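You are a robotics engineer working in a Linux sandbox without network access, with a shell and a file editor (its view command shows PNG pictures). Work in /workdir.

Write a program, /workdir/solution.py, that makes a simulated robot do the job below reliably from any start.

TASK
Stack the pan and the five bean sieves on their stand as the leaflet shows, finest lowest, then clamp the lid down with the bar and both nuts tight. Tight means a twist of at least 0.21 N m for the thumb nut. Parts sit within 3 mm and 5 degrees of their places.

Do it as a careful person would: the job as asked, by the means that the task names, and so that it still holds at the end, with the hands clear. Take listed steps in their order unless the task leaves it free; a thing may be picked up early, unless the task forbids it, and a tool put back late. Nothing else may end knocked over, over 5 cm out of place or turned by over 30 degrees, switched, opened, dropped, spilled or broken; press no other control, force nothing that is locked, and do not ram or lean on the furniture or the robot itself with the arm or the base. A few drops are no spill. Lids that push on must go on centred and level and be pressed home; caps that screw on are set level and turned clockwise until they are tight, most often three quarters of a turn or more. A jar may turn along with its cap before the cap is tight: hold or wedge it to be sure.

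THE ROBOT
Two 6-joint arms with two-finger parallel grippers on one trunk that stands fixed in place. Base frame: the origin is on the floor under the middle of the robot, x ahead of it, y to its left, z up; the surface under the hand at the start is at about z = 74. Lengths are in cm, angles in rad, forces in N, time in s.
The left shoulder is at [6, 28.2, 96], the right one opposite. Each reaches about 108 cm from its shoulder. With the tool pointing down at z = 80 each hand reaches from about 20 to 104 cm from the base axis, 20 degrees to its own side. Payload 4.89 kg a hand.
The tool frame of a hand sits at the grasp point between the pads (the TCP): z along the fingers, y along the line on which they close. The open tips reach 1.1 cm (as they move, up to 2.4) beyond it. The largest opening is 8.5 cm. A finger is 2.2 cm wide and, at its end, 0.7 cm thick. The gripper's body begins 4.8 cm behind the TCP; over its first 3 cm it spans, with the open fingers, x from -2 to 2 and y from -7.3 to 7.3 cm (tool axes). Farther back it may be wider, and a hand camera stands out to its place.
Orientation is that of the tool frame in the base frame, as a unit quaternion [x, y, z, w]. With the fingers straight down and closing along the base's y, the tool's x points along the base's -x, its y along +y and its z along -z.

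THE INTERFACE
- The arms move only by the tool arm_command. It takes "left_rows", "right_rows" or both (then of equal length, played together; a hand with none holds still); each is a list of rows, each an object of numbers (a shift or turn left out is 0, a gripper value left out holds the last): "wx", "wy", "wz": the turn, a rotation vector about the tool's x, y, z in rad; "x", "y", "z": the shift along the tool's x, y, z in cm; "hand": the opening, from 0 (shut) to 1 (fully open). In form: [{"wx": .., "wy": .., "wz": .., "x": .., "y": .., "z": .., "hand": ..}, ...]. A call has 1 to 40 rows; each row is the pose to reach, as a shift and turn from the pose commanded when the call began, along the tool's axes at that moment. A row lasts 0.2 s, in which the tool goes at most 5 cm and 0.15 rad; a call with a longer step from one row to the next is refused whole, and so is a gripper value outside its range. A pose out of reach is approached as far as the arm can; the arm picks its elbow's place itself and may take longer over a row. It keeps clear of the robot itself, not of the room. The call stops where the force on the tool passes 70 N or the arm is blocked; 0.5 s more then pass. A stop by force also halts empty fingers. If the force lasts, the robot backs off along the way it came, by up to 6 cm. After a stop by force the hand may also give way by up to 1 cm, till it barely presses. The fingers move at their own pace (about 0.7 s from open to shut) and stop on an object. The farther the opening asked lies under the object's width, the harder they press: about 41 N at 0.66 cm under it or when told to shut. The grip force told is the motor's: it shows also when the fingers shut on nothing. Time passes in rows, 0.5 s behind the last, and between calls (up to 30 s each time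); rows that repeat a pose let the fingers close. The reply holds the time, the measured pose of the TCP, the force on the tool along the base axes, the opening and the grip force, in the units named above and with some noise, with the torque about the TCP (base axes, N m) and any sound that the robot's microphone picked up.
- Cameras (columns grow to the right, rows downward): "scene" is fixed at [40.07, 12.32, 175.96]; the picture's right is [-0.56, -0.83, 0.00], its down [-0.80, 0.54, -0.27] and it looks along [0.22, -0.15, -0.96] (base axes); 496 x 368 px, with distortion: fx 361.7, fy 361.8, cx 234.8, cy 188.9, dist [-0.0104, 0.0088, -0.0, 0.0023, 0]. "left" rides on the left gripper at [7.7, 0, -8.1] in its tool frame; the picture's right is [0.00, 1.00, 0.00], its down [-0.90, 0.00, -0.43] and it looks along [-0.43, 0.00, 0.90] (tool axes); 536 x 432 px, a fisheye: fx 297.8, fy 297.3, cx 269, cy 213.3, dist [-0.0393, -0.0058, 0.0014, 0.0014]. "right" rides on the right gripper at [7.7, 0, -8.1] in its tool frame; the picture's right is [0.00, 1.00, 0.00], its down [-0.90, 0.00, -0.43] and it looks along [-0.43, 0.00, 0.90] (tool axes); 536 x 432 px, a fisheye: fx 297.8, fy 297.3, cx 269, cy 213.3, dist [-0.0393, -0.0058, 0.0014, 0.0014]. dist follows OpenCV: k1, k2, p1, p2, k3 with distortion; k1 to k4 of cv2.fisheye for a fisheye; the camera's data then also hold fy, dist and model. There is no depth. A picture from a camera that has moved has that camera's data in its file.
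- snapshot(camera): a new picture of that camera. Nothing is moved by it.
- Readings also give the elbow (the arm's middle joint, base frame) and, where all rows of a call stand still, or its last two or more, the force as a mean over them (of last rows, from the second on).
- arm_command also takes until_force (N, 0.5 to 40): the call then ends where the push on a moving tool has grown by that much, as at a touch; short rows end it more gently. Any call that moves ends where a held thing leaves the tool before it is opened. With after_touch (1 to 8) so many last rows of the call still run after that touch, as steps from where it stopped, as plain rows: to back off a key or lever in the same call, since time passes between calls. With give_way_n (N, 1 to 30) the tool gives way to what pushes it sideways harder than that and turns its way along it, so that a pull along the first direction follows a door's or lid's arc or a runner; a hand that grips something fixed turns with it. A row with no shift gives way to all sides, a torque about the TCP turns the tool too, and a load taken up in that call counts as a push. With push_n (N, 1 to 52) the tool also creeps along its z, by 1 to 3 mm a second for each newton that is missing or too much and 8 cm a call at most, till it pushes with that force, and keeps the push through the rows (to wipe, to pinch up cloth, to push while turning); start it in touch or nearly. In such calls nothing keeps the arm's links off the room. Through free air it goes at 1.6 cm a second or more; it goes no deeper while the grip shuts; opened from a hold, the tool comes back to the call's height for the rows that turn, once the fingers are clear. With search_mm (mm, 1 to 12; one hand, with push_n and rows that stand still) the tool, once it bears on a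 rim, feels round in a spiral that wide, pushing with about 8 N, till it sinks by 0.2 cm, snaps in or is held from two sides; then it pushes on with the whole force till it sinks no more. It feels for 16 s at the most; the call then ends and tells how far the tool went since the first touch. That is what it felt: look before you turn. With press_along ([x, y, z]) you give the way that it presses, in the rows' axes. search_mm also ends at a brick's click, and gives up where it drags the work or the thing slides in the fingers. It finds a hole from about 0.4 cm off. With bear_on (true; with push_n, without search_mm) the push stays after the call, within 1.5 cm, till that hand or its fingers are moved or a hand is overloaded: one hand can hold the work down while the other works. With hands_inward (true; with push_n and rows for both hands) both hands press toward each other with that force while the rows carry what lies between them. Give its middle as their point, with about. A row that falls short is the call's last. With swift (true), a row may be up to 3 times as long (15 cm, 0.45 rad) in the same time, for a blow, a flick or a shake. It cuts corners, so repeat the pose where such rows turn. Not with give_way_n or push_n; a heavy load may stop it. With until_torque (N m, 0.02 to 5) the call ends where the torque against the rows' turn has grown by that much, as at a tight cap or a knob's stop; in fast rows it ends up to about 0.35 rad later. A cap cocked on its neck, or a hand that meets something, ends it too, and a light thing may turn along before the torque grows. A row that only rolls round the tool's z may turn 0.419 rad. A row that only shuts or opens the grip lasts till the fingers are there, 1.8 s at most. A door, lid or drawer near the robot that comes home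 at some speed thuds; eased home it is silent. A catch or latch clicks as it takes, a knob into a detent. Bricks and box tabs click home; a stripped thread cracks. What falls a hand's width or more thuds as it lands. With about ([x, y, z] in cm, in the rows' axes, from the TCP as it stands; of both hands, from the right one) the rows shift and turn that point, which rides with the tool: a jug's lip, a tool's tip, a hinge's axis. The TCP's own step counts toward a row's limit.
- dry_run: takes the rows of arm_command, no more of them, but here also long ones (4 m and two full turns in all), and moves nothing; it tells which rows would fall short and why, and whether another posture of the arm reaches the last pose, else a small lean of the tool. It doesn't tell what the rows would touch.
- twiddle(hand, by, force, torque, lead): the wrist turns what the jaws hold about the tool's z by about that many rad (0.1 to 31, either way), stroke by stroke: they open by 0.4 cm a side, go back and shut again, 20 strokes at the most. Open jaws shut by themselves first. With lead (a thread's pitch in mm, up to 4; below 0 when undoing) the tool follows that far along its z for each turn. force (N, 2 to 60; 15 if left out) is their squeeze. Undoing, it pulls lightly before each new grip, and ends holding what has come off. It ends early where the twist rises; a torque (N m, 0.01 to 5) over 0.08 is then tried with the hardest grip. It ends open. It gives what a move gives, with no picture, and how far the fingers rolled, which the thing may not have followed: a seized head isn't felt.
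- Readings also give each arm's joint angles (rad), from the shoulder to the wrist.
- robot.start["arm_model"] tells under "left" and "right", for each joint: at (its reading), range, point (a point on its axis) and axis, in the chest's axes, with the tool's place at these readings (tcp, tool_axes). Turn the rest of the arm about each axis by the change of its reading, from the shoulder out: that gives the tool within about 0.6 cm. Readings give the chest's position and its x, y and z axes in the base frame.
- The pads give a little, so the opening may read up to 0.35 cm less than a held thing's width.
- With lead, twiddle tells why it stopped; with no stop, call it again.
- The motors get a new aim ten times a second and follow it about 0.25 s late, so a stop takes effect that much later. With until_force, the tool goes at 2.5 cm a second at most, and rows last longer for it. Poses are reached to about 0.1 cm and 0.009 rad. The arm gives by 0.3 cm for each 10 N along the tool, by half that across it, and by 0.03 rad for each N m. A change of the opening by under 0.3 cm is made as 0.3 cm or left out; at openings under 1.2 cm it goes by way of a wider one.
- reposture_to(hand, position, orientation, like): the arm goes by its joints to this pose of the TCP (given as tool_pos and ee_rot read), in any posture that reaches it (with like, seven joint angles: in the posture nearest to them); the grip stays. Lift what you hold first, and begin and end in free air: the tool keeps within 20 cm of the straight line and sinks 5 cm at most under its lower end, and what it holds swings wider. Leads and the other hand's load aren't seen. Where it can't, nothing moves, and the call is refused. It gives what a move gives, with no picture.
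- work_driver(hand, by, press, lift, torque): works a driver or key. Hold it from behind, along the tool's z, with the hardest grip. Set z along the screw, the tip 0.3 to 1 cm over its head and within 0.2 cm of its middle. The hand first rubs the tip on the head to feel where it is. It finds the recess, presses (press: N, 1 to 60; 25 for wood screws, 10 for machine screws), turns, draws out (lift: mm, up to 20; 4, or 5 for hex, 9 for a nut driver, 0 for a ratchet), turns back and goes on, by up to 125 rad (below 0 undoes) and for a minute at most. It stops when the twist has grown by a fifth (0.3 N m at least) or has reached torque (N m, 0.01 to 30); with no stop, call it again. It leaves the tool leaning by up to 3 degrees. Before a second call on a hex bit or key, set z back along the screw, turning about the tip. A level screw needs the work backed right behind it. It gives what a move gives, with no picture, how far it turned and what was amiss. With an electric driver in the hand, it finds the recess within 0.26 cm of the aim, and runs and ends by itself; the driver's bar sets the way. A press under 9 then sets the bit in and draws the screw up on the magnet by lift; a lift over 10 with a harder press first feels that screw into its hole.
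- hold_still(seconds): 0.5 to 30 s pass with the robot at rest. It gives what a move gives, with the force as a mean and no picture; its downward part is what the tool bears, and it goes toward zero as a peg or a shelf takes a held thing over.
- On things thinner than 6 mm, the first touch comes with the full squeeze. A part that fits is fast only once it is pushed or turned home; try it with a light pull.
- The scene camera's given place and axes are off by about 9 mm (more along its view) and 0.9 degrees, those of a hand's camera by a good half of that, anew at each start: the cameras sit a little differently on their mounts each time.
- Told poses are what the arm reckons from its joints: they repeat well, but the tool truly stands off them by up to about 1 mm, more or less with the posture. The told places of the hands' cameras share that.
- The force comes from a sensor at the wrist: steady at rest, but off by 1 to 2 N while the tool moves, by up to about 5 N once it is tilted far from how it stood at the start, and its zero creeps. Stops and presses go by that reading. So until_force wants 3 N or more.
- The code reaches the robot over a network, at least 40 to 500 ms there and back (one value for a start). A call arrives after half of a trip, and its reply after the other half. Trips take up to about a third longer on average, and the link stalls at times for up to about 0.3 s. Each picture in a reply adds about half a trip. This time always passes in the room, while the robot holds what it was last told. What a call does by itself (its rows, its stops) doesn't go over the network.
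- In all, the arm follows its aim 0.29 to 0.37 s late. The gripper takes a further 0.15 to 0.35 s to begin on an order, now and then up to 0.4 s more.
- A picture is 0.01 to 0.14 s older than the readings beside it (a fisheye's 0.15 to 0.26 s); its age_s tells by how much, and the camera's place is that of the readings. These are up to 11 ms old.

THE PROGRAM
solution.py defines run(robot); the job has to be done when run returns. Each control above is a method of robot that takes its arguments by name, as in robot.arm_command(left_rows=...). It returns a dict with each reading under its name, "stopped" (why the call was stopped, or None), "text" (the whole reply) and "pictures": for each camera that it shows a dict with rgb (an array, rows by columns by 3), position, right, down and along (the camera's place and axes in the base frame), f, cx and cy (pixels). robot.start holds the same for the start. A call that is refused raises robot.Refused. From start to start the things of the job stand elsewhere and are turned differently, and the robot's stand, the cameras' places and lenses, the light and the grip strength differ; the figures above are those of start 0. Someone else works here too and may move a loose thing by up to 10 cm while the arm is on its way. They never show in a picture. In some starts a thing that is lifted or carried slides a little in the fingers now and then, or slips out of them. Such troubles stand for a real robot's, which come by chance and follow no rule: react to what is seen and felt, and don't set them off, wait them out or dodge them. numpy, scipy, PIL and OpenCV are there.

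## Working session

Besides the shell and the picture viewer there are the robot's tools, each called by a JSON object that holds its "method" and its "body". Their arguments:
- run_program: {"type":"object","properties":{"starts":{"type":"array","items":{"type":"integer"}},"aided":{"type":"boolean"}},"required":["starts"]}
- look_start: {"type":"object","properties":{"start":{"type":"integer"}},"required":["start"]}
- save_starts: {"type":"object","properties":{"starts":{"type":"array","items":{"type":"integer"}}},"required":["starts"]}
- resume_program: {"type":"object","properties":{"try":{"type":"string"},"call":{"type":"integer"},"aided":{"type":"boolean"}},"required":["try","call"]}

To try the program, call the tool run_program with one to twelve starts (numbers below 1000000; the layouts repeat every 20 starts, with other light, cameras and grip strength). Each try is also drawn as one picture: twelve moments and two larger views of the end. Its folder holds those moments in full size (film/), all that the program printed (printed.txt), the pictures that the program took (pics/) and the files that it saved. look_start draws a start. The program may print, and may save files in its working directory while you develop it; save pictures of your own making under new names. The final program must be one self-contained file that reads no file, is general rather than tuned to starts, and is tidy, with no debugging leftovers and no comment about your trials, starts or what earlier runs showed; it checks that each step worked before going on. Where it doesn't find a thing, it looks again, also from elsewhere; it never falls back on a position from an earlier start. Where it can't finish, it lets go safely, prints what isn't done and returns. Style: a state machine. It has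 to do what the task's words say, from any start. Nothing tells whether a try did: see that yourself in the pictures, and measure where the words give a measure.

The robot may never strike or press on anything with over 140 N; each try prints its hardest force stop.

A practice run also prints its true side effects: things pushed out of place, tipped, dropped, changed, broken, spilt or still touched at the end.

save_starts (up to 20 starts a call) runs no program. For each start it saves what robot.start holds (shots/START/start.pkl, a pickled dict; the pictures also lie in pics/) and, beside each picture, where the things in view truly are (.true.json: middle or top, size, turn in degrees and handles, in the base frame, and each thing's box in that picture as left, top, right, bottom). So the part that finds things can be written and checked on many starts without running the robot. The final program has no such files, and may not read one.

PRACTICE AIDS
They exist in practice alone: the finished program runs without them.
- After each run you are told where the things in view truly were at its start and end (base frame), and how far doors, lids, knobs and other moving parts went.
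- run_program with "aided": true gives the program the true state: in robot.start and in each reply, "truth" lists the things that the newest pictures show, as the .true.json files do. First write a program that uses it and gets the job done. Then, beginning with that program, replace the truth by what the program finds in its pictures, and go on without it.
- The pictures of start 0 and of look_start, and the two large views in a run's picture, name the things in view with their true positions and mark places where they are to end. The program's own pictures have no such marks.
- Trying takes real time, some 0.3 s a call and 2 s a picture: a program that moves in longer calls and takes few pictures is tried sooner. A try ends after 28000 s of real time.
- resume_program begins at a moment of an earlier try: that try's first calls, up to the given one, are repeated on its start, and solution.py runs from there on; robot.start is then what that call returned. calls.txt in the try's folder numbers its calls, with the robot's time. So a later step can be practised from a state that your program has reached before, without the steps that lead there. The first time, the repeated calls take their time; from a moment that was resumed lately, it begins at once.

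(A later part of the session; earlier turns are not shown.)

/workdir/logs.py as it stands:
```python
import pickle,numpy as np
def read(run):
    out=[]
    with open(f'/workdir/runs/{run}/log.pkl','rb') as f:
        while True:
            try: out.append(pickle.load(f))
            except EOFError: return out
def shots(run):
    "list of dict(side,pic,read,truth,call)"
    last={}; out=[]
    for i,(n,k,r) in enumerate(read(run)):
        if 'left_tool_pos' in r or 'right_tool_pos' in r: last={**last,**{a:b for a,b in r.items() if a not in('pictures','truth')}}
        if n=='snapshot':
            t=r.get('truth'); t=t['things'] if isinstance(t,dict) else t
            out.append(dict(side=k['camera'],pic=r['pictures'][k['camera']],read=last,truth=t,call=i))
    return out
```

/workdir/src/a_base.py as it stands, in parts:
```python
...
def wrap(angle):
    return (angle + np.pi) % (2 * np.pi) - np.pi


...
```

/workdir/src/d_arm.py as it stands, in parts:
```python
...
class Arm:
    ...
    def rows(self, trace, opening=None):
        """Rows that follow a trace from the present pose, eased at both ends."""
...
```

```bash
cd /workdir && cat > t12.py <<'E'
import sys
from dev import *
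for run in sys.argv[1:]:
    L=read(run); print(run); prev={}; acc={}; on=False; pr=None
    for i,(n,k,r) in enumerate(L):
        if 'push_n' in k: on=True
        if not on or n!='arm_command': continue
        t=r.get('truth'); t=t['things'] if isinstance(t,dict) else t
        if t is None: print(i,'no truth'); continue
        side='right' if 'right_rows' in k else 'left'; rows=k[side+'_rows']; pos=np.array(r[side+'_tool_pos']); roll=r[side+'_joint angles'][6]
        N=[x for x in t if 'nut' in x['name'] and np.hypot(*(np.array(x['centre'][:2])-pos[:2]))<1 and x['centre'][2]>90]
        dr=0 if pr is None else roll-pr; pr=roll
        if not N: continue
        x=N[0]; key=round(x['centre'][1]/5); d=wrap(-np.radians(x['yaw']-prev.get(key,x['yaw']))-(dr if r[side+'_gripper_force']>3 else 0))+(dr if r[side+'_gripper_force']>3 else 0); prev[key]=x['yaw']; acc[key]=acc.get(key,0)+d
        if r[side+'_gripper_force']>3 or abs(d)>.03: print(i,'t%.0f'%r['clock'],'nut',key,'rows',len(rows),'asked %.2f hand %.2f nut %.2f sum %.2f'%(rows[-1]['wz'],dr,d,acc[key]),'z',x['foot_top_z'][0],'tw %.2f'%r[side+'_torque'][2],'w',r[side+'_width'],'g',r[side+'_gripper_force'],r[side+'_wrist_force'],'STOP' if r['stopped'] else '')
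E
python3 t12.py 012_start27 012_start29 | cut -c1-150
```

```text
012_start27
231 t410 nut -6 rows 21 asked 2.60 hand 0.00 nut 0.00 sum 0.00 z 95.9 tw 0.03 w 2.99 g 36.6 [4.1, -1.3, 4.5] 
232 t412 nut -6 rows 5 asked 0.00 hand 0.00 nut 0.00 sum 0.00 z 95.9 tw 0.02 w 2.99 g 36.5 [5.5, -0.4, -7.2] 
233 t413 nut -6 rows 2 asked 0.00 hand 0.00 nut 0.00 sum 0.00 z 95.9 tw 0.03 w 2.99 g 36.4 [3.8, -0.6, 2.1] 
235 t423 nut -6 rows 17 asked -0.68 hand 5.60 nut 5.60 sum 5.60 z 95.8 tw 0.02 w 2.96 g 17.4 [-0.2, -1.2, 0.1] 
237 t434 nut -6 rows 17 asked -0.68 hand 5.61 nut 5.59 sum 11.19 z 95.7 tw 0.03 w 2.99 g 20.2 [-0.6, -1.2, 0.5] 
239 t446 nut -6 rows 17 asked -0.68 hand 5.60 nut 5.53 sum 16.72 z 95.6 tw 0.03 w 2.87 g 17.2 [0.2, -0.9, 0.9] 
241 t456 nut -6 rows 17 asked -0.68 hand 5.59 nut 5.60 sum 22.32 z 95.4 tw 0.03 w 2.96 g 17.3 [0.0, 3.5, 0.8] 
243 t465 nut -6 rows 17 asked -0.69 hand 5.60 nut 5.59 sum 27.91 z 95.3 tw 0.02 w 2.99 g 21.3 [0.5, -1.1, 0.1] 
245 t474 nut -6 rows 14 asked -1.87 hand 4.41 nut 4.38 sum 32.29 z 95.2 tw 0.03 w 2.93 g 17.4 [0.2, -1.6, 0.6] 
257 t496 nut -3 rows 14 asked 0.23 hand 0.01 nut 0.00 sum 0.00 z 100.7 tw 0.01 w 2.96 g 36.3 [-0.2, -0.9, 0.0] 
260 t500 nut -3 rows 4 asked -0.00 hand 0.03 nut 0.00 sum 0.00 z 99.8 tw 0.01 w 2.96 g 36.8 [-0.4, -0.5, 0.4] 
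263 t503 nut -3 rows 5 asked -0.00 hand -0.00 nut -0.00 sum -0.00 z 96.8 tw 0.00 w 2.96 g 37.3 [-0.3, -1.6, 0.4] 
264 t505 nut -3 rows 9 asked -0.00 hand -0.01 nut -0.00 sum -0.00 z 96.2 tw 0.01 w 2.96 g 36.8 [0.0, -1.0, 1.6] STOP
267 t508 nut -3 rows 4 asked -0.00 hand 0.00 nut 0.00 sum -0.00 z 97.7 tw -0.02 w 2.96 g 36.9 [0.6, -0.8, -0.6] 
270 t512 nut -3 rows 4 asked 0.01 hand 0.01 nut 0.00 sum -0.00 z 96.9 tw 0.01 w 2.96 g 36.6 [0.1, -0.5, 0.3] 
271 t514 nut -3 rows 9 asked -0.00 hand -0.00 nut -0.05 sum -0.05 z 95.9 tw 0.01 w 2.93 g 37.1 [0.6, -0.6, 1.4] STOP
272 t518 nut -3 rows 17 asked 2.08 hand 2.08 nut 2.08 sum 2.02 z 95.9 tw 0.03 w 2.93 g 36.6 [3.9, -0.4, 3.7] 
273 t520 nut -3 rows 5 asked 0.00 hand 0.00 nut 0.00 sum 2.02 z 95.9 tw 0.02 w 2.93 g 37.0 [5.6, 1.0, -7.0] 
274 t521 nut -3 rows 2 asked 0.00 hand 0.00 nut 0.00 sum 2.02 z 95.9 tw 0.00 w 2.93 g 36.9 [4.1, 0.3, 1.7] 
276 t528 nut -3 rows 17 asked -0.68 hand 0.08 nut 0.07 sum 2.09 z 95.9 tw -0.04 w 2.96 g 17.0 [0.6, -1.1, 0.8] STOP
278 t535 nut -3 rows 17 asked -0.67 hand 5.61 nut 5.60 sum 7.68 z 95.8 tw 0.02 w 2.93 g 17.6 [0.5, -1.2, 0.5] 
280 t545 nut -3 rows 17 asked -0.68 hand 5.61 nut 5.62 sum 13.30 z 95.7 tw 0.04 w 2.96 g 20.8 [-0.9, -3.2, 0.4] 
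282 t554 nut -3 rows 17 asked -0.68 hand 5.60 nut 5.57 sum 18.87 z 95.6 tw 0.03 w 2.99 g 20.7 [0.9, -1.1, 0.3] 
284 t566 nut -3 rows 17 asked -0.68 hand 5.60 nut 5.60 sum 24.47 z 95.4 tw 0.03 w 2.93 g 17.3 [0.6, -0.6, 1.3] 
286 t572 nut -3 rows 17 asked -0.68 hand -0.01 nut 0.00 sum 24.47 z 95.4 tw 0.00 w 2.96 g 16.8 [0.7, -1.4, 0.3] STOP
288 t578 nut -3 rows 17 asked -0.68 hand 5.61 nut 5.60 sum 30.07 z 95.3 tw 0.04 w 2.96 g 17.1 [0.1, -0.7, 1.6] 
290 t585 nut -3 rows 17 asked -0.68 hand 0.01 nut 0.02 sum 30.09 z 95.3 tw -0.02 w 2.99 g 21.3 [0.0, -0.4, 0.6] STOP
295 t597 nut -6 rows 17 asked -0.68 hand 3.71 nut 3.70 sum 35.99 z 95.2 tw -0.05 w 2.99 g 20.3 [-0.5, -0.8, 0.3] STOP
297 t604 nut -6 rows 8 asked 0.22 hand 0.21 nut 0.19 sum 36.16 z 95.2 tw 0.05 w 2.99 g 37.3 [0.1, -0.8, 0.3] 
298 t609 nut -6 rows 20 asked 0.60 hand 0.60 nut 0.61 sum 36.77 z 95.2 tw 0.11 w 2.99 g 36.9 [0.2, -1.0, 1.1] 
299 t613 nut -6 rows 17 asked 0.52 hand 0.52 nut 0.51 sum 37.28 z 95.1 tw 0.18 w 2.99 g 36.7 [0.3, -1.1, 0.2] 
300 t617 nut -6 rows 13 asked 0.38 hand 0.38 nut 0.37 sum 37.65 z 95.1 tw 0.26 w 2.99 g 37.2 [-0.1, -1.0, -0.1] 
301 t619 nut -6 rows 9 asked 0.22 hand 0.23 nut 0.07 sum 37.72 z 95.1 tw 0.04 w 2.93 g 36.9 [-0.6, -0.9, -0.1] 
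302 t624 nut -6 rows 20 asked 0.60 hand 0.59 nut 0.51 sum 38.22 z 95.1 tw 0.33 w 2.93 g 36.9 [2.6, -3.0, 0.3] 
303 t627 nut -6 rows 8 asked 0.20 hand 0.20 nut 0.19 sum 38.41 z 95.1 tw 0.38 w 2.93 g 37.3 [3.1, -2.5, -0.2] 
309 t643 nut -3 rows 8 asked 0.20 hand 0.20 nut 0.19 sum 30.28 z 95.3 tw 0.05 w 2.99 g 37.0 [-2.1, -4.0, 0.8] 
310 t648 nut -3 rows 20 asked 0.60 hand 0.60 nut 0.59 sum 30.87 z 95.3 tw 0.04 w 2.99 g 36.9 [-0.1, -1.9, 0.8] 
311 t654 nut -3 rows 20 asked 0.60 hand 0.60 nut 0.59 sum 31.47 z 95.3 tw 0.06 w 2.99 g 37.4 [2.2, 1.5, -2.9] 
312 t659 nut -3 rows 20 asked 0.60 hand 0.60 nut 0.59 sum 32.06 z 95.3 tw 0.06 w 2.99 g 36.4 [5.1, 1.0, -4.4] 
313 t664 nut -3 rows 20 asked 0.60 hand 0.60 nut 0.59 sum 32.66 z 95.3 tw 0.10 w 2.99 g 36.8 [5.2, 0.1, -4.1] 
314 t668 nut -3 rows 18 asked 0.54 hand 0.54 nut 0.38 sum 33.04 z 95.3 tw 0.08 w 2.93 g 36.8 [1.4, -2.9, -3.7] 
316 t675 nut -3 rows 8 asked 0.20 hand 0.20 nut 0.14 sum 33.18 z 95.3 tw 0.12 w 2.87 g 36.5 [0.2, -1.6, 3.1] 
317 t679 nut -3 rows 16 asked 0.48 hand 0.48 nut 0.21 sum 33.39 z 95.3 tw 0.28 w 2.99 g 36.7 [2.2, 1.6, 1.1] 
318 t682 nut -3 rows 8 asked 0.20 hand 0.20 nut 0.02 sum 33.41 z 95.3 tw 0.09 w 2.93 g 37.2 [2.6, 2.0, 0.7] 
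319 t686 nut -3 rows 18 asked 0.54 hand 0.54 nut 0.00 sum 33.41 z 95.3 tw 0.05 w 2.93 g 36.3 [1.7, -1.9, 0.8] 
320 t691 nut -3 rows 20 asked 0.60 hand 0.60 nut 0.02 sum 33.42 z 95.3 tw 0.32 w 2.87 g 36.8 [4.3, -0.8, 0.4] 
321 t694 nut -3 rows 8 asked 0.20 hand 0.19 nut 0.02 sum 33.44 z 95.3 tw 0.34 w 2.99 g 36.8 [3.6, -2.3, 0.2] 
322 t696 nut -3 rows 8 asked 0.20 hand 0.21 nut 0.00 sum 33.44 z 95.3 tw 0.16 w 2.96 g 37.1 [2.4, -2.4, 1.0] 
323 t700 nut -3 rows 14 asked 0.40 hand 0.40 nut 0.02 sum 33.46 z 95.3 tw 0.26 w 2.99 g 36.6 [-0.2, -1.1, -0.6] 
326 t709 nut -6 rows 23 asked -2.55 hand -2.83 nut -0.03 sum 38.38 z 95.1 tw 0.01 w 4.21 g 0.0 [0.1, -1.2, 0.6] 
328 t714 nut -6 rows 8 asked 0.20 hand 0.19 nut 0.10 sum 38.48 z 95.1 tw 0.43 w 2.93 g 36.9 [0.3, -0.5, 0.0] 
012_start29
244 t465 nut -3 rows 21 asked 2.60 hand 0.00 nut 0.00 sum 0.00 z 95.9 tw 0.03 w 2.96 g 28.5 [-5.1, -1.3, 6.5] 
245 t467 nut -3 rows 5 asked 0.00 hand 0.00 nut 0.00 sum 0.00 z 95.9 tw 0.00 w 2.96 g 28.8 [-2.9, -0.9, -6.2] 
246 t468 nut -3 rows 2 asked 0.00 hand 0.00 nut 0.00 sum 0.00 z 95.9 tw -0.01 w 2.96 g 29.1 [-3.9, -1.3, 2.1] 
248 t478 nut -3 rows 17 asked -0.69 hand 5.60 nut 5.60 sum 5.60 z 95.8 tw 0.03 w 2.92 g 17.0 [-0.2, 0.0, 0.3] 
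250 t488 nut -3 rows 17 asked -0.68 hand 5.60 nut 5.60 sum 11.21 z 95.7 tw 0.04 w 3.0 g 17.3 [-3.3, -2.2, -0.4] 
252 t494 nut -3 rows 17 asked -0.68 hand 0.01 nut 0.00 sum 11.21 z 95.7 tw 0.02 w 3.0 g 19.7 [-1.3, 0.7, -0.7] STOP
254 t502 nut -3 rows 17 asked -0.68 hand 5.60 nut 5.60 sum 16.81 z 95.5 tw 0.04 w 3.0 g 19.0 [-0.7, 1.4, -0.7] 
256 t508 nut -3 rows 17 asked -0.68 hand 0.00 nut 0.00 sum 16.81 z 95.5 tw 0.00 w 2.92 g 7.2 [-0.9, 2.3, 0.1] STOP
258 t515 nut -3 rows 17 asked -0.68 hand 5.59 nut 5.59 sum 22.39 z 95.4 tw 0.04 w 2.92 g 16.7 [-0.9, 0.8, -0.3] 
260 t521 nut -3 rows 17 asked -0.68 hand 0.00 nut 0.00 sum 22.39 z 95.4 tw 0.00 w 2.96 g 10.3 [1.2, 2.3, -0.1] STOP
262 t528 nut -3 rows 17 asked -0.68 hand 5.60 nut 5.60 sum 28.00 z 95.3 tw 0.04 w 2.96 g 19.2 [0.4, -0.1, -0.7] 
264 t534 nut -3 rows 13 asked -1.89 hand -0.01 nut 0.00 sum 28.00 z 95.3 tw 0.01 w 3.0 g 9.8 [-0.1, -0.2, -0.9] STOP
277 t563 nut 0 rows 14 asked -0.52 hand -0.47 nut -0.00 sum -0.00 z 100.6 tw 0.02 w 2.96 g 28.8 [-0.2, 0.9, -0.7] 
280 t567 nut 1 rows 4 asked -0.01 hand 0.01 nut 0.00 sum 0.00 z 99.8 tw 0.02 w 2.96 g 29.1 [-0.2, 0.1, -0.5] 
283 t571 nut 1 rows 5 asked 0.00 hand 0.01 nut 0.02 sum 0.02 z 96.9 tw 0.01 w 2.96 g 29.7 [0.2, 0.3, -0.9] 
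284 t573 nut 1 rows 9 asked -0.01 hand 0.00 nut -0.03 sum -0.02 z 95.9 tw -0.01 w 2.96 g 28.9 [-0.1, 0.7, 0.0] STOP
285 t578 nut 1 rows 20 asked 2.40 hand 2.39 nut 2.36 sum 2.34 z 95.9 tw 0.04 w 2.92 g 28.8 [2.3, 1.3, 5.0] 
286 t580 nut 1 rows 5 asked 0.00 hand 0.00 nut 0.00 sum 2.34 z 95.9 tw 0.01 w 2.92 g 28.5 [3.2, 2.6, -4.0] 
287 t581 nut 1 rows 2 asked 0.00 hand 0.00 nut 0.00 sum 2.34 z 95.9 tw 0.00 w 2.92 g 28.8 [2.0, 1.9, 3.8] 
289 t592 nut 1 rows 17 asked -0.67 hand 5.62 nut 5.60 sum 7.94 z 95.8 tw 0.02 w 2.96 g 19.7 [3.3, 3.4, 0.4] 
291 t602 nut 1 rows 17 asked -0.68 hand 5.60 nut 5.60 sum 13.56 z 95.7 tw 0.05 w 3.0 g 19.2 [-3.3, -2.6, 0.6] 
293 t612 nut 1 rows 17 asked -0.68 hand 5.61 nut 5.60 sum 19.16 z 95.6 tw 0.04 w 2.96 g 18.6 [-0.1, -0.3, -0.4] 
295 t624 nut 1 rows 17 asked -0.68 hand 5.61 nut 5.59 sum 24.75 z 95.4 tw 0.03 w 2.92 g 16.8 [-0.5, 0.0, -0.2] 
297 t630 nut 1 rows 17 asked -0.68 hand 0.00 nut 0.00 sum 24.75 z 95.4 tw -0.01 w 3.0 g 18.8 [-0.1, 0.9, 0.0] STOP
299 t638 nut 1 rows 17 asked -0.67 hand 5.61 nut 5.60 sum 30.35 z 95.3 tw 0.03 w 3.0 g 19.2 [-0.9, 0.4, -0.4] 
301 t644 nut 1 rows 17 asked -0.68 hand 0.00 nut 0.00 sum 30.35 z 95.3 tw 0.01 w 3.0 g 9.5 [0.3, 2.4, -0.1] STOP
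306 t656 nut -3 rows 8 asked 0.20 hand 0.20 nut 0.19 sum 28.19 z 95.3 tw 0.03 w 3.0 g 28.5 [-2.0, -4.2, 2.8] 
307 t661 nut -3 rows 20 asked 0.60 hand 0.60 nut 0.59 sum 28.78 z 95.3 tw 0.04 w 3.0 g 28.6 [-1.8, -4.0, -0.2] 
308 t666 nut -3 rows 20 asked 0.60 hand 0.60 nut 0.59 sum 29.37 z 95.3 tw 0.03 w 3.0 g 28.7 [-1.2, -3.6, 1.1] 
309 t671 nut -3 rows 20 asked 0.60 hand 0.60 nut 0.61 sum 29.98 z 95.3 tw 0.03 w 3.0 g 28.5 [-0.2, -3.4, 1.3] 
310 t676 nut -3 rows 20 asked 0.60 hand 0.60 nut 0.59 sum 30.58 z 95.3 tw 0.04 w 3.0 g 29.2 [-2.1, -4.5, 0.4] 
311 t681 nut -3 rows 20 asked 0.60 hand 0.60 nut 0.59 sum 31.17 z 95.3 tw 0.06 w 3.0 g 28.8 [-2.6, -2.7, -0.1] 
313 t688 nut -3 rows 8 asked 0.20 hand 0.20 nut 0.21 sum 31.38 z 95.3 tw 0.04 w 3.0 g 28.1 [-1.9, -3.5, 1.1] 
314 t693 nut -3 rows 20 asked 0.60 hand 0.60 nut 0.59 sum 31.97 z 95.2 tw 0.03 w 3.0 g 28.6 [-1.5, -3.5, 0.2] 
315 t698 nut -3 rows 20 asked 0.60 hand 0.60 nut 0.59 sum 32.57 z 95.2 tw 0.04 w 3.0 g 28.8 [-0.9, -3.5, 0.7] 
316 t702 nut -3 rows 20 asked 0.60 hand 0.60 nut 0.61 sum 33.18 z 95.2 tw 0.02 w 3.0 g 28.1 [-1.1, -3.1, -0.5] 
317 t708 nut -3 rows 20 asked 0.60 hand 0.60 nut 0.59 sum 33.77 z 95.2 tw 0.04 w 3.0 g 28.9 [-1.9, -3.9, 0.0] 
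318 t712 nut -3 rows 20 asked 0.60 hand 0.60 nut 0.59 sum 34.37 z 95.2 tw 0.01 w 3.0 g 29.0 [-1.3, -4.5, 0.3] 
320 t719 nut -3 rows 8 asked 0.20 hand 0.20 nut 0.21 sum 34.57 z 95.2 tw 0.04 w 3.0 g 28.8 [-1.9, -4.2, -0.1] 
321 t724 nut -3 rows 20 asked 0.60 hand 0.60 nut 0.59 sum 35.17 z 95.2 tw 0.04 w 3.0 g 29.0 [0.9, -2.6, 0.0] 
322 t729 nut -3 rows 20 asked 0.60 hand 0.60 nut 0.59 sum 35.76 z 95.2 tw 0.05 w 3.0 g 28.9 [2.0, -2.2, 0.1] 
323 t734 nut -3 rows 20 asked 0.60 hand 0.60 nut 0.61 sum 36.37 z 95.2 tw 0.06 w 3.0 g 28.6 [2.1, -2.2, 0.0] 
324 t739 nut -3 rows 20 asked 0.60 hand 0.60 nut 0.59 sum 36.97 z 95.1 tw 0.08 w 3.0 g 29.1 [2.0, -1.8, -0.2] 
325 t744 nut -3 rows 20 asked 0.60 hand 0.60 nut 0.59 sum 37.56 z 95.1 tw 0.11 w 3.0 g 29.0 [2.6, -3.7, -0.7] 
333 t765 nut -3 rows 8 asked 0.20 hand 0.20 nut 0.21 sum 37.77 z 95.1 tw 0.10 w 2.96 g 29.0 [-1.5, -3.8, -0.3] 
334 t769 nut -3 rows 17 asked 0.50 hand 0.50 nut 0.49 sum 38.26 z 95.1 tw 0.15 w 2.96 g 29.0 [-2.2, -3.0, -0.2] 
335 t773 nut -3 rows 14 asked 0.40 hand 0.40 nut 0.40 sum 38.66 z 95.1 tw 0.16 w 2.96 g 28.7 [-2.3, -3.7, 0.1] 
336 t777 nut -3 rows 13 asked 0.38 hand 0.38 nut 0.38 sum 39.04 z 95.1 tw 0.19 w 2.96 g 28.5 [2.1, -1.6, -0.7] 
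337 t780 nut -3 rows 12 asked 0.32 hand 0.32 nut 0.31 sum 39.36 z 95.1 tw 0.22 w 2.96 g 28.6 [1.8, -2.1, -0.2] 
338 t783 nut -3 rows 10 asked 0.26 hand 0.26 nut 0.26 sum 39.62 z 95.1 tw 0.22 w 2.96 g 29.2 [2.0, -2.8, -0.3] 
339 t786 nut -3 rows 10 asked 0.26 hand 0.26 nut 0.24 sum 39.86 z 95.1 tw 0.26 w 2.96 g 29.4 [1.5, -3.4, 0.1] 
340 t789 nut -3 rows 8 asked 0.20 hand 0.20 nut 0.09 sum 39.95 z 95.1 tw 0.26 w 3.0 g 28.4 [2.9, -2.7, -0.1] 
341 t792 nut -3 rows 8 asked 0.20 hand 0.21 nut -0.00 sum 39.95 z 95.1 tw 0.13 w 2.92 g 29.5 [1.5, -2.2, -0.5] 
342 t796 nut -3 rows 15 asked 0.44 hand 0.44 nut 0.00 sum 39.95 z 95.1 tw 0.15 w 2.96 g 29.1 [0.1, -2.1, -0.4] 
348 t813 nut 1 rows 8 asked 0.20 hand 0.20 nut 0.21 sum 30.56 z 95.3 tw 0.09 w 3.0 g 28.9 [-0.2, 0.1, 0.0] 
349 t818 nut 1 rows 18 asked 0.54 hand 0.54 nut 0.54 sum 31.10 z 95.3 tw 0.07 w 3.0 g 28.9 [-0.4, -0.2, -0.2] 
350 t822 nut 1 rows 19 asked 0.58 hand 0.58 nut 0.58 sum 31.68 z 95.3 tw 0.10 w 3.0 g 29.0 [0.0, 0.6, -0.1] 
351 t827 nut 1 rows 17 asked 0.52 hand 0.52 nut 0.51 sum 32.18 z 95.3 tw 0.15 w 3.0 g 29.2 [-0.2, 0.2, -0.1] 
352 t830 nut 1 rows 14 asked 0.42 hand 0.42 nut 0.30 sum 32.48 z 95.3 tw 0.08 w 2.92 g 28.9 [-0.1, 0.9, 0.1] 
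353 t835 nut 1 rows 18 asked 0.56 hand 0.56 nut 0.52 sum 33.00 z 95.3 tw 0.18 w 2.92 g 28.6 [-0.6, -0.2, 0.2] 
355 t842 nut 1 rows 8 asked 0.20 hand 0.19 nut 0.12 sum 33.13 z 95.3 tw 0.17 w 2.96 g 29.4 [0.5, 0.1, 2.8] 
356 t845 nut 1 rows 13 asked 0.38 hand 0.38 nut 0.24 sum 33.37 z 95.3 tw 0.20 w 2.88 g 29.2 [-1.3, 2.4, -0.9] 
357 t849 nut 1 rows 12 asked 0.32 hand 0.32 nut 0.31 sum 33.68 z 95.3 tw 0.24 w 2.88 g 29.1 [-2.2, 3.1, -0.3] 
358 t852 nut 1 rows 9 asked 0.24 hand 0.24 nut 0.24 sum 33.93 z 95.3 tw 0.24 w 2.88 g 28.9 [1.6, 4.7, -0.1] 
359 t854 nut 1 rows 9 asked 0.24 hand 0.23 nut 0.23 sum 34.16 z 95.3 tw 0.23 w 2.88 g 28.8 [0.7, 4.7, -0.2] 
360 t857 nut 1 rows 10 asked 0.26 hand 0.26 nut 0.24 sum 34.40 z 95.2 tw 0.25 w 2.88 g 29.2 [2.0, 2.5, -0.1] 
361 t860 nut 1 rows 9 asked 0.22 hand 0.22 nut 0.23 sum 34.63 z 95.2 tw 0.23 w 2.92 g 29.0 [5.4, 4.3, 0.7] 
362 t863 nut 1 rows 10 asked 0.26 hand 0.26 nut 0.24 sum 34.87 z 95.2 tw 0.28 w 2.92 g 28.9 [4.8, 4.1, 0.7] 
363 t866 nut 1 rows 8 asked 0.20 hand 0.20 nut 0.21 sum 35.08 z 95.2 tw 0.28 w 2.92 g 29.2 [4.6, 4.3, -0.2] 
364 t868 nut 1 rows 8 asked 0.20 hand 0.20 nut 0.19 sum 35.27 z 95.2 tw 0.28 w 2.92 g 29.0 [6.6, 2.9, 0.0] 
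365 t871 nut 1 rows 8 asked 0.20 hand 0.20 nut 0.19 sum 35.47 z 95.2 tw 0.30 w 2.92 g 28.5 [5.5, 2.2, 0.0] 
366 t874 nut 1 rows 8 asked 0.20 hand 0.20 nut 0.19 sum 35.66 z 95.2 tw 0.33 w 2.92 g 28.7 [6.0, 2.3, -0.1] 
371 t889 nut -3 rows 8 asked 0.20 hand 0.18 nut 0.00 sum 39.93 z 95.1 tw 0.48 w 2.92 g 28.5 [0.5, -1.9, 0.0] 
```

```bash
cd /workdir && python3 t12.py 012_start21 012_start38 | cut -c1-150; for s in 21 27 29 38; do echo == $s; grep -E "^[a-z].*: |LOOSE|touched|pull|pushed|drag \[" runs/012_start$s/printed.txt | cut -c1-200; done
```

```text
012_start21
232 t363 nut -4 rows 21 asked 2.60 hand 0.00 nut 0.00 sum 0.00 z 95.9 tw 0.04 w 2.93 g 39.4 [-5.7, -2.3, 4.5] 
233 t364 nut -4 rows 5 asked 0.00 hand 0.00 nut 0.00 sum 0.00 z 95.9 tw 0.04 w 2.93 g 39.8 [-4.2, -2.2, -5.4] 
234 t365 nut -4 rows 2 asked 0.00 hand 0.00 nut 0.00 sum 0.00 z 95.9 tw 0.03 w 2.93 g 39.9 [-5.4, -2.5, 2.7] 
236 t375 nut -4 rows 17 asked -0.68 hand 5.60 nut 5.62 sum 5.62 z 95.8 tw 0.01 w 2.99 g 19.1 [0.5, 0.6, 0.4] STOP
238 t384 nut -4 rows 17 asked -0.67 hand 5.62 nut 5.43 sum 11.05 z 95.7 tw 0.03 w 2.87 g 19.2 [-4.3, -0.9, 1.6] 
240 t395 nut -4 rows 17 asked -0.67 hand 5.61 nut 5.60 sum 16.65 z 95.6 tw 0.02 w 2.96 g 18.8 [0.5, 0.0, 0.5] 
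242 t405 nut -4 rows 17 asked -0.68 hand 5.61 nut 5.59 sum 22.24 z 95.4 tw 0.03 w 2.99 g 18.2 [-0.4, 0.5, 0.6] 
244 t414 nut -4 rows 17 asked -0.68 hand 5.61 nut 5.57 sum 27.80 z 95.3 tw 0.03 w 2.87 g 18.2 [-0.3, 4.5, -0.1] 
246 t424 nut -4 rows 13 asked -1.92 hand 4.37 nut 4.36 sum 32.17 z 95.2 tw 0.02 w 2.96 g 20.9 [0.4, -3.4, 0.7] 
258 t444 nut 0 rows 19 asked -0.50 hand -0.08 nut 0.00 sum 0.00 z 100.5 tw 0.00 w 2.99 g 39.9 [0.5, 0.1, -0.3] 
261 t447 nut -1 rows 4 asked 0.00 hand -0.00 nut -0.00 sum -0.00 z 99.8 tw -0.01 w 2.99 g 40.3 [0.7, 0.8, 0.0] 
264 t450 nut -1 rows 5 asked 0.00 hand -0.00 nut 0.00 sum -0.00 z 96.9 tw 0.00 w 2.99 g 39.7 [0.1, 0.4, 0.0] 
265 t452 nut -1 rows 9 asked 0.00 hand 0.01 nut 0.02 sum 0.02 z 95.9 tw 0.00 w 2.96 g 40.7 [0.5, 0.2, 0.4] STOP
266 t457 nut -1 rows 21 asked 2.60 hand 2.59 nut 2.60 sum 2.62 z 95.9 tw 0.03 w 2.96 g 39.5 [-3.9, -3.7, 5.1] 
267 t458 nut -1 rows 5 asked 0.00 hand 0.00 nut 0.00 sum 2.62 z 95.9 tw 0.04 w 2.96 g 40.3 [-2.4, -3.3, -4.2] 
268 t460 nut -1 rows 2 asked 0.00 hand 0.00 nut 0.00 sum 2.62 z 95.9 tw 0.02 w 2.96 g 39.6 [-3.4, -3.7, 3.5] 
270 t465 nut -1 rows 17 asked -0.68 hand 0.00 nut 0.00 sum 2.62 z 95.9 tw 0.00 w 2.96 g 19.4 [-0.1, 0.2, 0.0] STOP
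272 t469 nut -1 rows 17 asked -0.68 hand 0.08 nut 0.07 sum 2.69 z 95.9 tw -0.03 w 2.96 g 18.6 [0.0, 0.5, 0.6] STOP
274 t474 nut -1 rows 17 asked -0.68 hand 1.33 nut 1.34 sum 4.03 z 95.9 tw -0.03 w 2.93 g 18.3 [-0.1, 0.2, -0.2] STOP
276 t478 nut -1 rows 17 asked -0.67 hand 0.01 nut 0.00 sum 4.03 z 95.9 tw 0.00 w 2.99 g 22.3 [0.9, -0.1, 0.2] STOP
278 t482 nut -1 rows 17 asked -0.68 hand 1.64 nut 1.62 sum 5.65 z 95.8 tw -0.02 w 2.99 g 22.4 [-0.4, 0.4, -0.2] STOP
280 t487 nut -1 rows 17 asked -0.67 hand 2.23 nut 2.22 sum 7.87 z 95.8 tw -0.03 w 2.99 g 22.4 [0.4, 0.1, 0.6] STOP
282 t491 nut -1 rows 17 asked -0.68 hand 0.00 nut 0.00 sum 7.87 z 95.8 tw 0.02 w 2.96 g 18.7 [0.9, 0.6, 0.7] STOP
284 t497 nut -1 rows 17 asked -0.68 hand 4.39 nut 4.45 sum 12.32 z 95.7 tw -0.03 w 2.93 g 17.7 [0.2, 0.4, 0.7] STOP
286 t506 nut -1 rows 17 asked -0.67 hand 5.62 nut 5.46 sum 17.78 z 95.6 tw 0.04 w 2.87 g 17.5 [-6.6, -2.5, 1.2] 
288 t517 nut -1 rows 17 asked -0.67 hand 5.62 nut 5.60 sum 23.39 z 95.5 tw 0.04 w 2.96 g 18.6 [0.3, 0.2, 0.8] 
290 t527 nut -1 rows 17 asked -0.68 hand 5.61 nut 5.60 sum 28.99 z 95.4 tw 0.03 w 2.99 g 18.6 [3.2, 3.3, 0.6] 
292 t536 nut -1 rows 17 asked -0.68 hand 5.61 nut 5.55 sum 34.54 z 95.2 tw 0.04 w 2.93 g 17.8 [0.3, 4.3, 0.6] 
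294 t546 nut -1 rows 17 asked -0.68 hand 5.31 nut 4.90 sum 39.46 z 95.1 tw -0.18 w 2.87 g 17.0 [1.7, 1.6, 0.5] STOP
300 t566 nut -4 rows 17 asked -0.69 hand 5.59 nut 3.21 sum 35.38 z 95.2 tw 0.09 w 2.99 g 21.7 [0.6, 0.1, 0.7] 
302 t574 nut -4 rows 17 asked -0.68 hand 2.81 nut 0.00 sum 35.38 z 95.2 tw -0.01 w 2.96 g 19.5 [0.4, 0.6, 0.5] STOP
304 t580 nut -4 rows 8 asked 0.21 hand 0.19 nut 0.00 sum 35.38 z 95.2 tw 0.57 w 2.96 g 39.4 [0.5, 0.8, 0.4] 
309 t590 nut -1 rows 8 asked 0.20 hand 0.19 nut 0.07 sum 39.53 z 95.2 tw 0.43 w 2.93 g 39.4 [1.9, -4.2, 0.2] 
314 t601 nut -4 rows 8 asked 0.21 hand 0.20 nut 0.00 sum 35.38 z 95.2 tw 0.58 w 2.96 g 39.6 [-0.3, 0.8, 0.5] 
012_start38
239 t370 nut -3 rows 21 asked 2.56 hand 0.00 nut 0.00 sum 0.00 z 95.9 tw 0.03 w 2.97 g 36.1 [-2.6, -1.8, 5.4] 
240 t372 nut -3 rows 5 asked 0.00 hand 0.00 nut 0.00 sum 0.00 z 95.9 tw 0.04 w 2.97 g 36.1 [-1.1, -1.3, -9.3] 
241 t373 nut -3 rows 2 asked 0.00 hand -0.00 nut 0.00 sum 0.00 z 95.9 tw 0.04 w 2.97 g 35.1 [-2.9, -2.3, -0.3] 
243 t382 nut -3 rows 17 asked -0.68 hand 5.60 nut 5.60 sum 5.60 z 95.8 tw 0.04 w 3.01 g 17.2 [-1.5, 0.7, 0.2] 
245 t390 nut -3 rows 17 asked -0.68 hand 1.79 nut 1.71 sum 7.31 z 95.7 tw -0.01 w 2.9 g 19.9 [1.1, 2.8, -0.3] STOP
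247 t395 nut -3 rows 17 asked -0.67 hand 1.97 nut 1.95 sum 9.27 z 95.7 tw -0.04 w 3.01 g 17.1 [0.2, 0.8, 0.0] STOP
249 t400 nut -3 rows 17 asked -0.67 hand 0.19 nut 0.17 sum 9.44 z 95.7 tw -0.03 w 2.97 g 17.2 [0.2, -0.1, -0.2] STOP
251 t406 nut -3 rows 17 asked -0.68 hand 5.61 nut 5.59 sum 15.03 z 95.6 tw 0.02 w 3.01 g 17.3 [-2.3, -2.1, 0.4] 
253 t415 nut -3 rows 17 asked -0.67 hand 5.62 nut 5.59 sum 20.61 z 95.5 tw 0.01 w 2.9 g 17.8 [0.4, 0.4, 2.4] 
255 t425 nut -3 rows 17 asked -0.67 hand 5.62 nut 5.62 sum 26.21 z 95.4 tw -0.02 w 2.97 g 21.2 [0.1, 0.2, -0.1] 
257 t434 nut -3 rows 17 asked -0.67 hand 5.24 nut 5.24 sum 31.45 z 95.3 tw -0.04 w 3.01 g 16.4 [0.0, 1.0, 0.1] STOP
294 t505 nut 0 rows 18 asked -0.47 hand -0.02 nut 0.00 sum 0.00 z 100.6 tw -0.01 w 2.87 g 35.6 [0.2, 0.2, -0.8] 
297 t508 nut 0 rows 4 asked -0.00 hand -0.01 nut -0.02 sum -0.02 z 99.8 tw 0.01 w 2.87 g 36.3 [0.6, 1.0, -0.6] 
300 t511 nut 0 rows 5 asked 0.00 hand 0.01 nut 0.00 sum -0.02 z 96.8 tw 0.01 w 2.87 g 36.0 [0.1, 0.5, -0.6] 
301 t513 nut 0 rows 9 asked 0.00 hand 0.01 nut 0.02 sum 0.00 z 96.2 tw 0.02 w 2.87 g 35.4 [0.6, 0.5, 0.8] STOP
304 t516 nut 0 rows 4 asked 0.00 hand 0.00 nut 0.00 sum 0.00 z 97.7 tw 0.00 w 2.87 g 35.9 [0.0, 0.5, -0.5] 
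307 t518 nut 0 rows 4 asked -0.01 hand -0.01 nut -0.02 sum -0.02 z 96.9 tw 0.03 w 2.87 g 36.0 [0.4, 0.7, -0.4] 
308 t520 nut 0 rows 10 asked 0.00 hand 0.00 nut 0.00 sum -0.02 z 95.9 tw 0.02 w 2.87 g 36.3 [0.3, 0.9, 0.7] STOP
309 t525 nut 0 rows 21 asked 2.60 hand 2.60 nut 2.60 sum 2.58 z 95.9 tw 0.04 w 2.87 g 35.9 [-1.1, 0.4, 6.2] 
310 t527 nut 0 rows 5 asked 0.00 hand 0.00 nut 0.00 sum 2.58 z 95.9 tw 0.03 w 2.87 g 35.5 [-0.2, 1.0, -8.9] 
311 t528 nut 0 rows 2 asked 0.00 hand -0.00 nut 0.00 sum 2.58 z 95.9 tw 0.02 w 2.87 g 35.9 [-0.4, 0.1, 1.4] 
313 t538 nut 0 rows 17 asked -0.68 hand 5.61 nut 5.60 sum 8.19 z 95.8 tw 0.02 w 2.97 g 20.9 [0.3, 0.9, 0.2] 
315 t547 nut 0 rows 17 asked -0.68 hand 5.61 nut 5.60 sum 13.79 z 95.7 tw 0.03 w 2.87 g 16.3 [-0.1, 0.8, 0.0] 
317 t556 nut 0 rows 17 asked -0.68 hand 5.61 nut 5.59 sum 19.37 z 95.5 tw 0.03 w 3.01 g 17.1 [-2.7, -2.0, 0.3] 
319 t567 nut 0 rows 17 asked -0.67 hand 5.62 nut 5.57 sum 24.94 z 95.4 tw 0.02 w 2.97 g 20.8 [0.6, 0.5, 0.2] 
321 t577 nut 0 rows 17 asked -0.67 hand 5.61 nut 5.60 sum 30.54 z 95.3 tw 0.04 w 2.87 g 17.6 [0.3, 0.5, -0.1] 
323 t586 nut 0 rows 17 asked -0.68 hand 5.61 nut 5.60 sum 36.15 z 95.2 tw 0.03 w 2.97 g 21.4 [2.6, -1.4, -0.2] 
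325 t595 nut 0 rows 17 asked -0.67 hand 2.32 nut 2.32 sum 38.47 z 95.2 tw -0.06 w 3.01 g 17.5 [0.0, 0.6, -0.2] STOP
330 t608 nut -3 rows 8 asked 0.20 hand 0.20 nut 0.19 sum 31.64 z 95.3 tw 0.03 w 3.01 g 36.0 [0.5, 0.2, 0.1] 
331 t612 nut -3 rows 20 asked 0.60 hand 0.60 nut 0.59 sum 32.24 z 95.2 tw 0.04 w 3.01 g 35.6 [0.3, 0.6, -0.1] 
332 t618 nut -3 rows 20 asked 0.60 hand 0.60 nut 0.61 sum 32.85 z 95.2 tw 0.02 w 3.01 g 35.6 [0.0, 0.4, -0.2] 
333 t623 nut -3 rows 20 asked 0.60 hand 0.60 nut 0.59 sum 33.44 z 95.2 tw 0.06 w 3.01 g 35.4 [-0.2, 0.9, -3.4] 
334 t627 nut -3 rows 20 asked 0.60 hand 0.60 nut 0.59 sum 34.03 z 95.2 tw 0.08 w 3.01 g 35.9 [-0.4, 0.1, -3.5] 
335 t632 nut -3 rows 20 asked 0.60 hand 0.60 nut 0.59 sum 34.63 z 95.2 tw 0.08 w 3.01 g 36.1 [0.1, 0.5, -3.4] 
337 t639 nut -3 rows 8 asked 0.20 hand 0.20 nut 0.19 sum 34.84 z 95.2 tw 0.07 w 3.01 g 36.0 [0.5, 0.5, 0.1] 
338 t644 nut -3 rows 20 asked 0.60 hand 0.60 nut 0.59 sum 35.43 z 95.2 tw 0.20 w 3.01 g 35.9 [0.3, 0.7, 0.1] 
339 t647 nut -3 rows 12 asked 0.34 hand 0.34 nut 0.35 sum 35.78 z 95.2 tw 0.27 w 3.01 g 36.1 [-1.6, 0.0, 1.1] 
340 t649 nut -3 rows 8 asked 0.20 hand 0.20 nut 0.19 sum 35.97 z 95.2 tw 0.32 w 3.01 g 35.3 [1.9, 0.8, 0.1] 
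341 t652 nut -3 rows 8 asked 0.20 hand 0.20 nut 0.19 sum 36.16 z 95.2 tw 0.32 w 3.01 g 35.3 [-0.6, 0.3, 0.3] 
342 t655 nut -3 rows 8 asked 0.20 hand 0.21 nut 0.19 sum 36.36 z 95.2 tw 0.24 w 3.01 g 35.4 [-1.3, 0.2, -0.4] 
343 t658 nut -3 rows 10 asked 0.26 hand 0.26 nut 0.03 sum 36.39 z 95.2 tw 0.08 w 2.97 g 35.7 [0.0, 0.7, -1.3] 
344 t662 nut -3 rows 19 asked 0.58 hand 0.57 nut 0.44 sum 36.83 z 95.2 tw 0.38 w 2.9 g 35.9 [-0.6, -0.5, -1.2] 
350 t678 nut 0 rows 8 asked 0.20 hand 0.18 nut 0.17 sum 38.64 z 95.2 tw 0.44 w 2.97 g 35.9 [-2.3, 2.3, 3.2] 
355 t688 nut -3 rows 8 asked 0.20 hand 0.19 nut 0.00 sum 36.83 z 95.2 tw 0.27 w 3.01 g 35.7 [-0.6, -0.4, 0.8] 
356 t691 nut -3 rows 9 asked 0.22 hand 0.22 nut 0.02 sum 36.84 z 95.2 tw 0.23 w 2.9 g 35.9 [0.6, 0.9, 0.4] 
357 t694 nut -3 rows 11 asked 0.30 hand 0.30 nut 0.00 sum 36.84 z 95.2 tw 0.33 w 3.01 g 35.6 [0.0, 0.4, 0.4] 
358 t696 nut -3 rows 8 asked 0.20 hand 0.20 nut -0.02 sum 36.83 z 95.2 tw 0.15 w 2.9 g 35.4 [0.1, 0.7, 0.4] 
359 t700 nut -3 rows 16 asked 0.46 hand 0.46 nut 0.02 sum 36.84 z 95.2 tw 0.18 w 2.97 g 35.9 [0.7, 0.7, 0.0] 
360 t704 nut -3 rows 14 asked 0.40 hand 0.40 nut 0.00 sum 36.84 z 95.2 tw 0.35 w 3.01 g 35.5 [0.3, 0.8, 0.0] 
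361 t706 nut -3 rows 8 asked 0.20 hand 0.21 nut -0.00 sum 36.84 z 95.2 tw 0.23 w 2.9 g 35.8 [0.4, 0.8, -0.2] 
362 t709 nut -3 rows 11 asked 0.30 hand 0.29 nut -0.00 sum 36.84 z 95.2 tw 0.35 w 3.01 g 35.9 [0.5, 0.5, 0.1] 
363 t711 nut -3 rows 8 asked 0.20 hand 0.21 nut -0.00 sum 36.84 z 95.2 tw 0.14 w 2.9 g 35.3 [0.4, 1.1, 0.0] 
364 t715 nut -3 rows 16 asked 0.48 hand 0.48 nut 0.00 sum 36.84 z 95.2 tw 0.14 w 2.97 g 35.6 [0.3, 0.0, 0.0] 
== 21
      touched True short 0.01 [0.   0.06] [0.  0.2 1.2]
      touched True short 0.00 [-0.02 -0.04] [0.4 0.  1.2]
      touched True short -0.03 [0.08 0.05] [-0.2 -0.1  1.1]
      touched True short 0.02 [-0.01  0.  ] [0.1 0.2 0.1]
      touched True short 0.01 [ 0.02 -0.03] [0.1 0.1 0.1]
      touched True short 0.01 [-0.06  0.01] [-0.8  0.5  0.7]
      touched True short 0.02 [0.05 0.  ] [0.  0.7 0.6]
      grasp right (58.05 -18.95 77.00 t 0.0 0.0 y -90.0) moved 0.04 gap 0.27 drag [-4.5        -7.79422863  0.        ]
      touched True short 0.03 [ 0.05 -0.03] [0.2 0.7 1.7]
      touched True short 0.05 [0.12 0.01] [2.6 2.9 1.6]
      pushed 2.6 [ 68.21 -17.99  98.64] [-5.7 -2.3  4.5] 0.04
      pull 0.0 [-4.26 -2.14 -5.51] 2.93
      touched True short 0.05 [0.08 0.07] [0.5 0.2 0.4]
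      pushed 2.6 [68.51 -2.84 98.76] [-3.9 -3.7  5.1] 0.03
      pull 0.0 [-2.48 -3.18 -4.27] 2.96
== 27
      touched True short 0.01 [0.05 0.01] [-0.7 -0.1  1.6]
      touched True short 0.03 [-0.01 -0.  ] [0.3 0.1 1.7]
      touched True short 0.02 [ 0.04 -0.01] [-0.5 -0.8  1.4]
      touched True short 0.03 [ 0.02 -0.02] [-0.8  0.3  0.8]
      touched True short -0.02 [0.06 0.05] [-0.3 -0.2  0.7]
      touched True short 0.01 [0.04 0.02] [-0.2  0.4  1.7]
      touched True short 0.02 [ 0.05 -0.02] [ 0.2 -0.3  0.7]
      grasp right (47.98 -28.92 77.00 t 0.0 0.0 y 90.0) moved 0.07 gap 0.27 drag [-6.00000000e+00  7.34788079e-16  0.00000000e+00]
      touched True short 0.03 [ 0.06 -0.01] [-0.3 -0.6  1.6]
      touched True short 0.05 [0.15 0.03] [1.6 1.8 0.2]
      pushed 2.6 [ 58.44 -28.89  98.67] [ 4.1 -1.3  4.5] 0.03
      pull 0.010000000000005116 [ 5.48 -0.47 -6.81] 2.99
      touched True short 0.37 [0.02 0.07] [ 0.  -1.   1.6]
      touched True short 0.04 [ 0.04 -0.02] [ 0.6 -0.6  1.4]
      pushed 2.084 [ 58.08 -13.63  98.72] [ 3.9 -0.4  3.7] 0.03
      pull 0.0 [ 5.56  0.98 -6.89] 2.93
== 29
      touched True short 0.02 [-0.03  0.  ] [0.2 0.8 0.9]
      touched True short 0.00 [-0.05  0.01] [0.6 0.7 0.9]
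      touched True short -0.02 [-0.01  0.05] [-0.4  1.   0.5]
yellow: the fingers did not close on it
      touched True short -0.01 [-0.01  0.03] [ 0.2  0.1 -0.6]
      touched True short 0.02 [-0.02 -0.01] [-0.2 -0.1  0.6]
      touched True short -0.01 [ 0.01 -0.02] [ 0.2 -0.4 -1.1]
      touched True short 0.03 [-0.05  0.03] [-0.4  0.7 -0.6]
      touched True short 0.01 [-0.03 -0.  ] [0.5 0.5 0.7]
      grasp right (70.92 -19.03 77.11 t 0.0 16.9 y -90.0) moved 0.11 gap 1.71 drag [-1.10218212e-15 -6.00000000e+00  0.00000000e+00]
      touched True short 0.03 [0.02 0.04] [-1.3  1.4 -0.5]
      pushed 2.6 [ 69.47 -12.61  98.71] [-5.1 -1.3  6.5] 0.03
      pull 0.010000000000005116 [-2.84 -0.84 -5.7 ] 2.96
      touched True short 0.06 [0.03 0.04] [-0.1  0.7  0. ]
      pushed 2.403 [69.54  2.68 98.71] [2.3 1.3 5. ] 0.04
      pull 0.0 [ 3.17  2.5  -3.76] 2.92
first nut: it does not come tight
== 38
      touched True short 0.03 [-0.03  0.01] [-0.1  0.7  0.5]
      touched True short 0.00 [0.02 0.03] [0.1 0.3 0.7]
      touched True short 0.03 [-0.01 -0.01] [0.6 0.5 1. ]
      touched True short 0.46 [-0.01  0.04] [ 0.6  0.7 -0.2]
      in hand yellow (0.09 -4.80 3.76 t -0.3 0.1 y -74.7) 0.65 | loose (-0.04 -5.11 4.15 t 0.2 -0.1 y -74.7) 1.00 LOOSE
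      touched True short -0.01 [-0.01  0.01] [0.2 0.5 0.5]
      touched True short 0.23 [-0.02  0.02] [ 0.5 -0.2  0.5]
      touched True short 0.01 [0.05 0.02] [0.2 0.  0.1]
      grasp right (47.99 -19.59 76.91 t 0.0 16.9 y -90.1) moved 0.05 gap 0.49 drag [-5.19615242  3.          0.        ]
      touched True short 0.13 [0.05 0.05] [-0.1  1.   0.4]
      touched True short 0.31 [0.07 0.02] [ 2.8 -0.7 -1.6]
      touched True short 0.07 [0.15 0.02] [ 2.1  2.9 -0.1]
      pushed 2.5620000000000003 [ 58.   -15.89  98.65] [-2.6 -1.8  5.4] 0.03
      pull 0.0 [-1.2  -1.53 -8.86] 2.97
      grasp right (57.18 -22.95 77.11 t 8.5 14.7 y -120.0) moved 0.09 gap 1.69 drag [-3.         -5.19615242  0.        ]
second nut: the right arm stopped: stopped in row 2 (right hand): the held thing left the tool; the commanded pose is now the measured one
      touched True short 0.38 [-0.05 -0.03] [0.6 0.5 0.8]
      touched True short 0.07 [0.05 0.07] [0.3 0.9 0.7]
      pushed 2.6 [58.73 -0.72 98.7 ] [-1.1  0.4  6.2] 0.04
      pull 0.009999999999990905 [ 0.15  1.11 -7.6 ] 2.87
```

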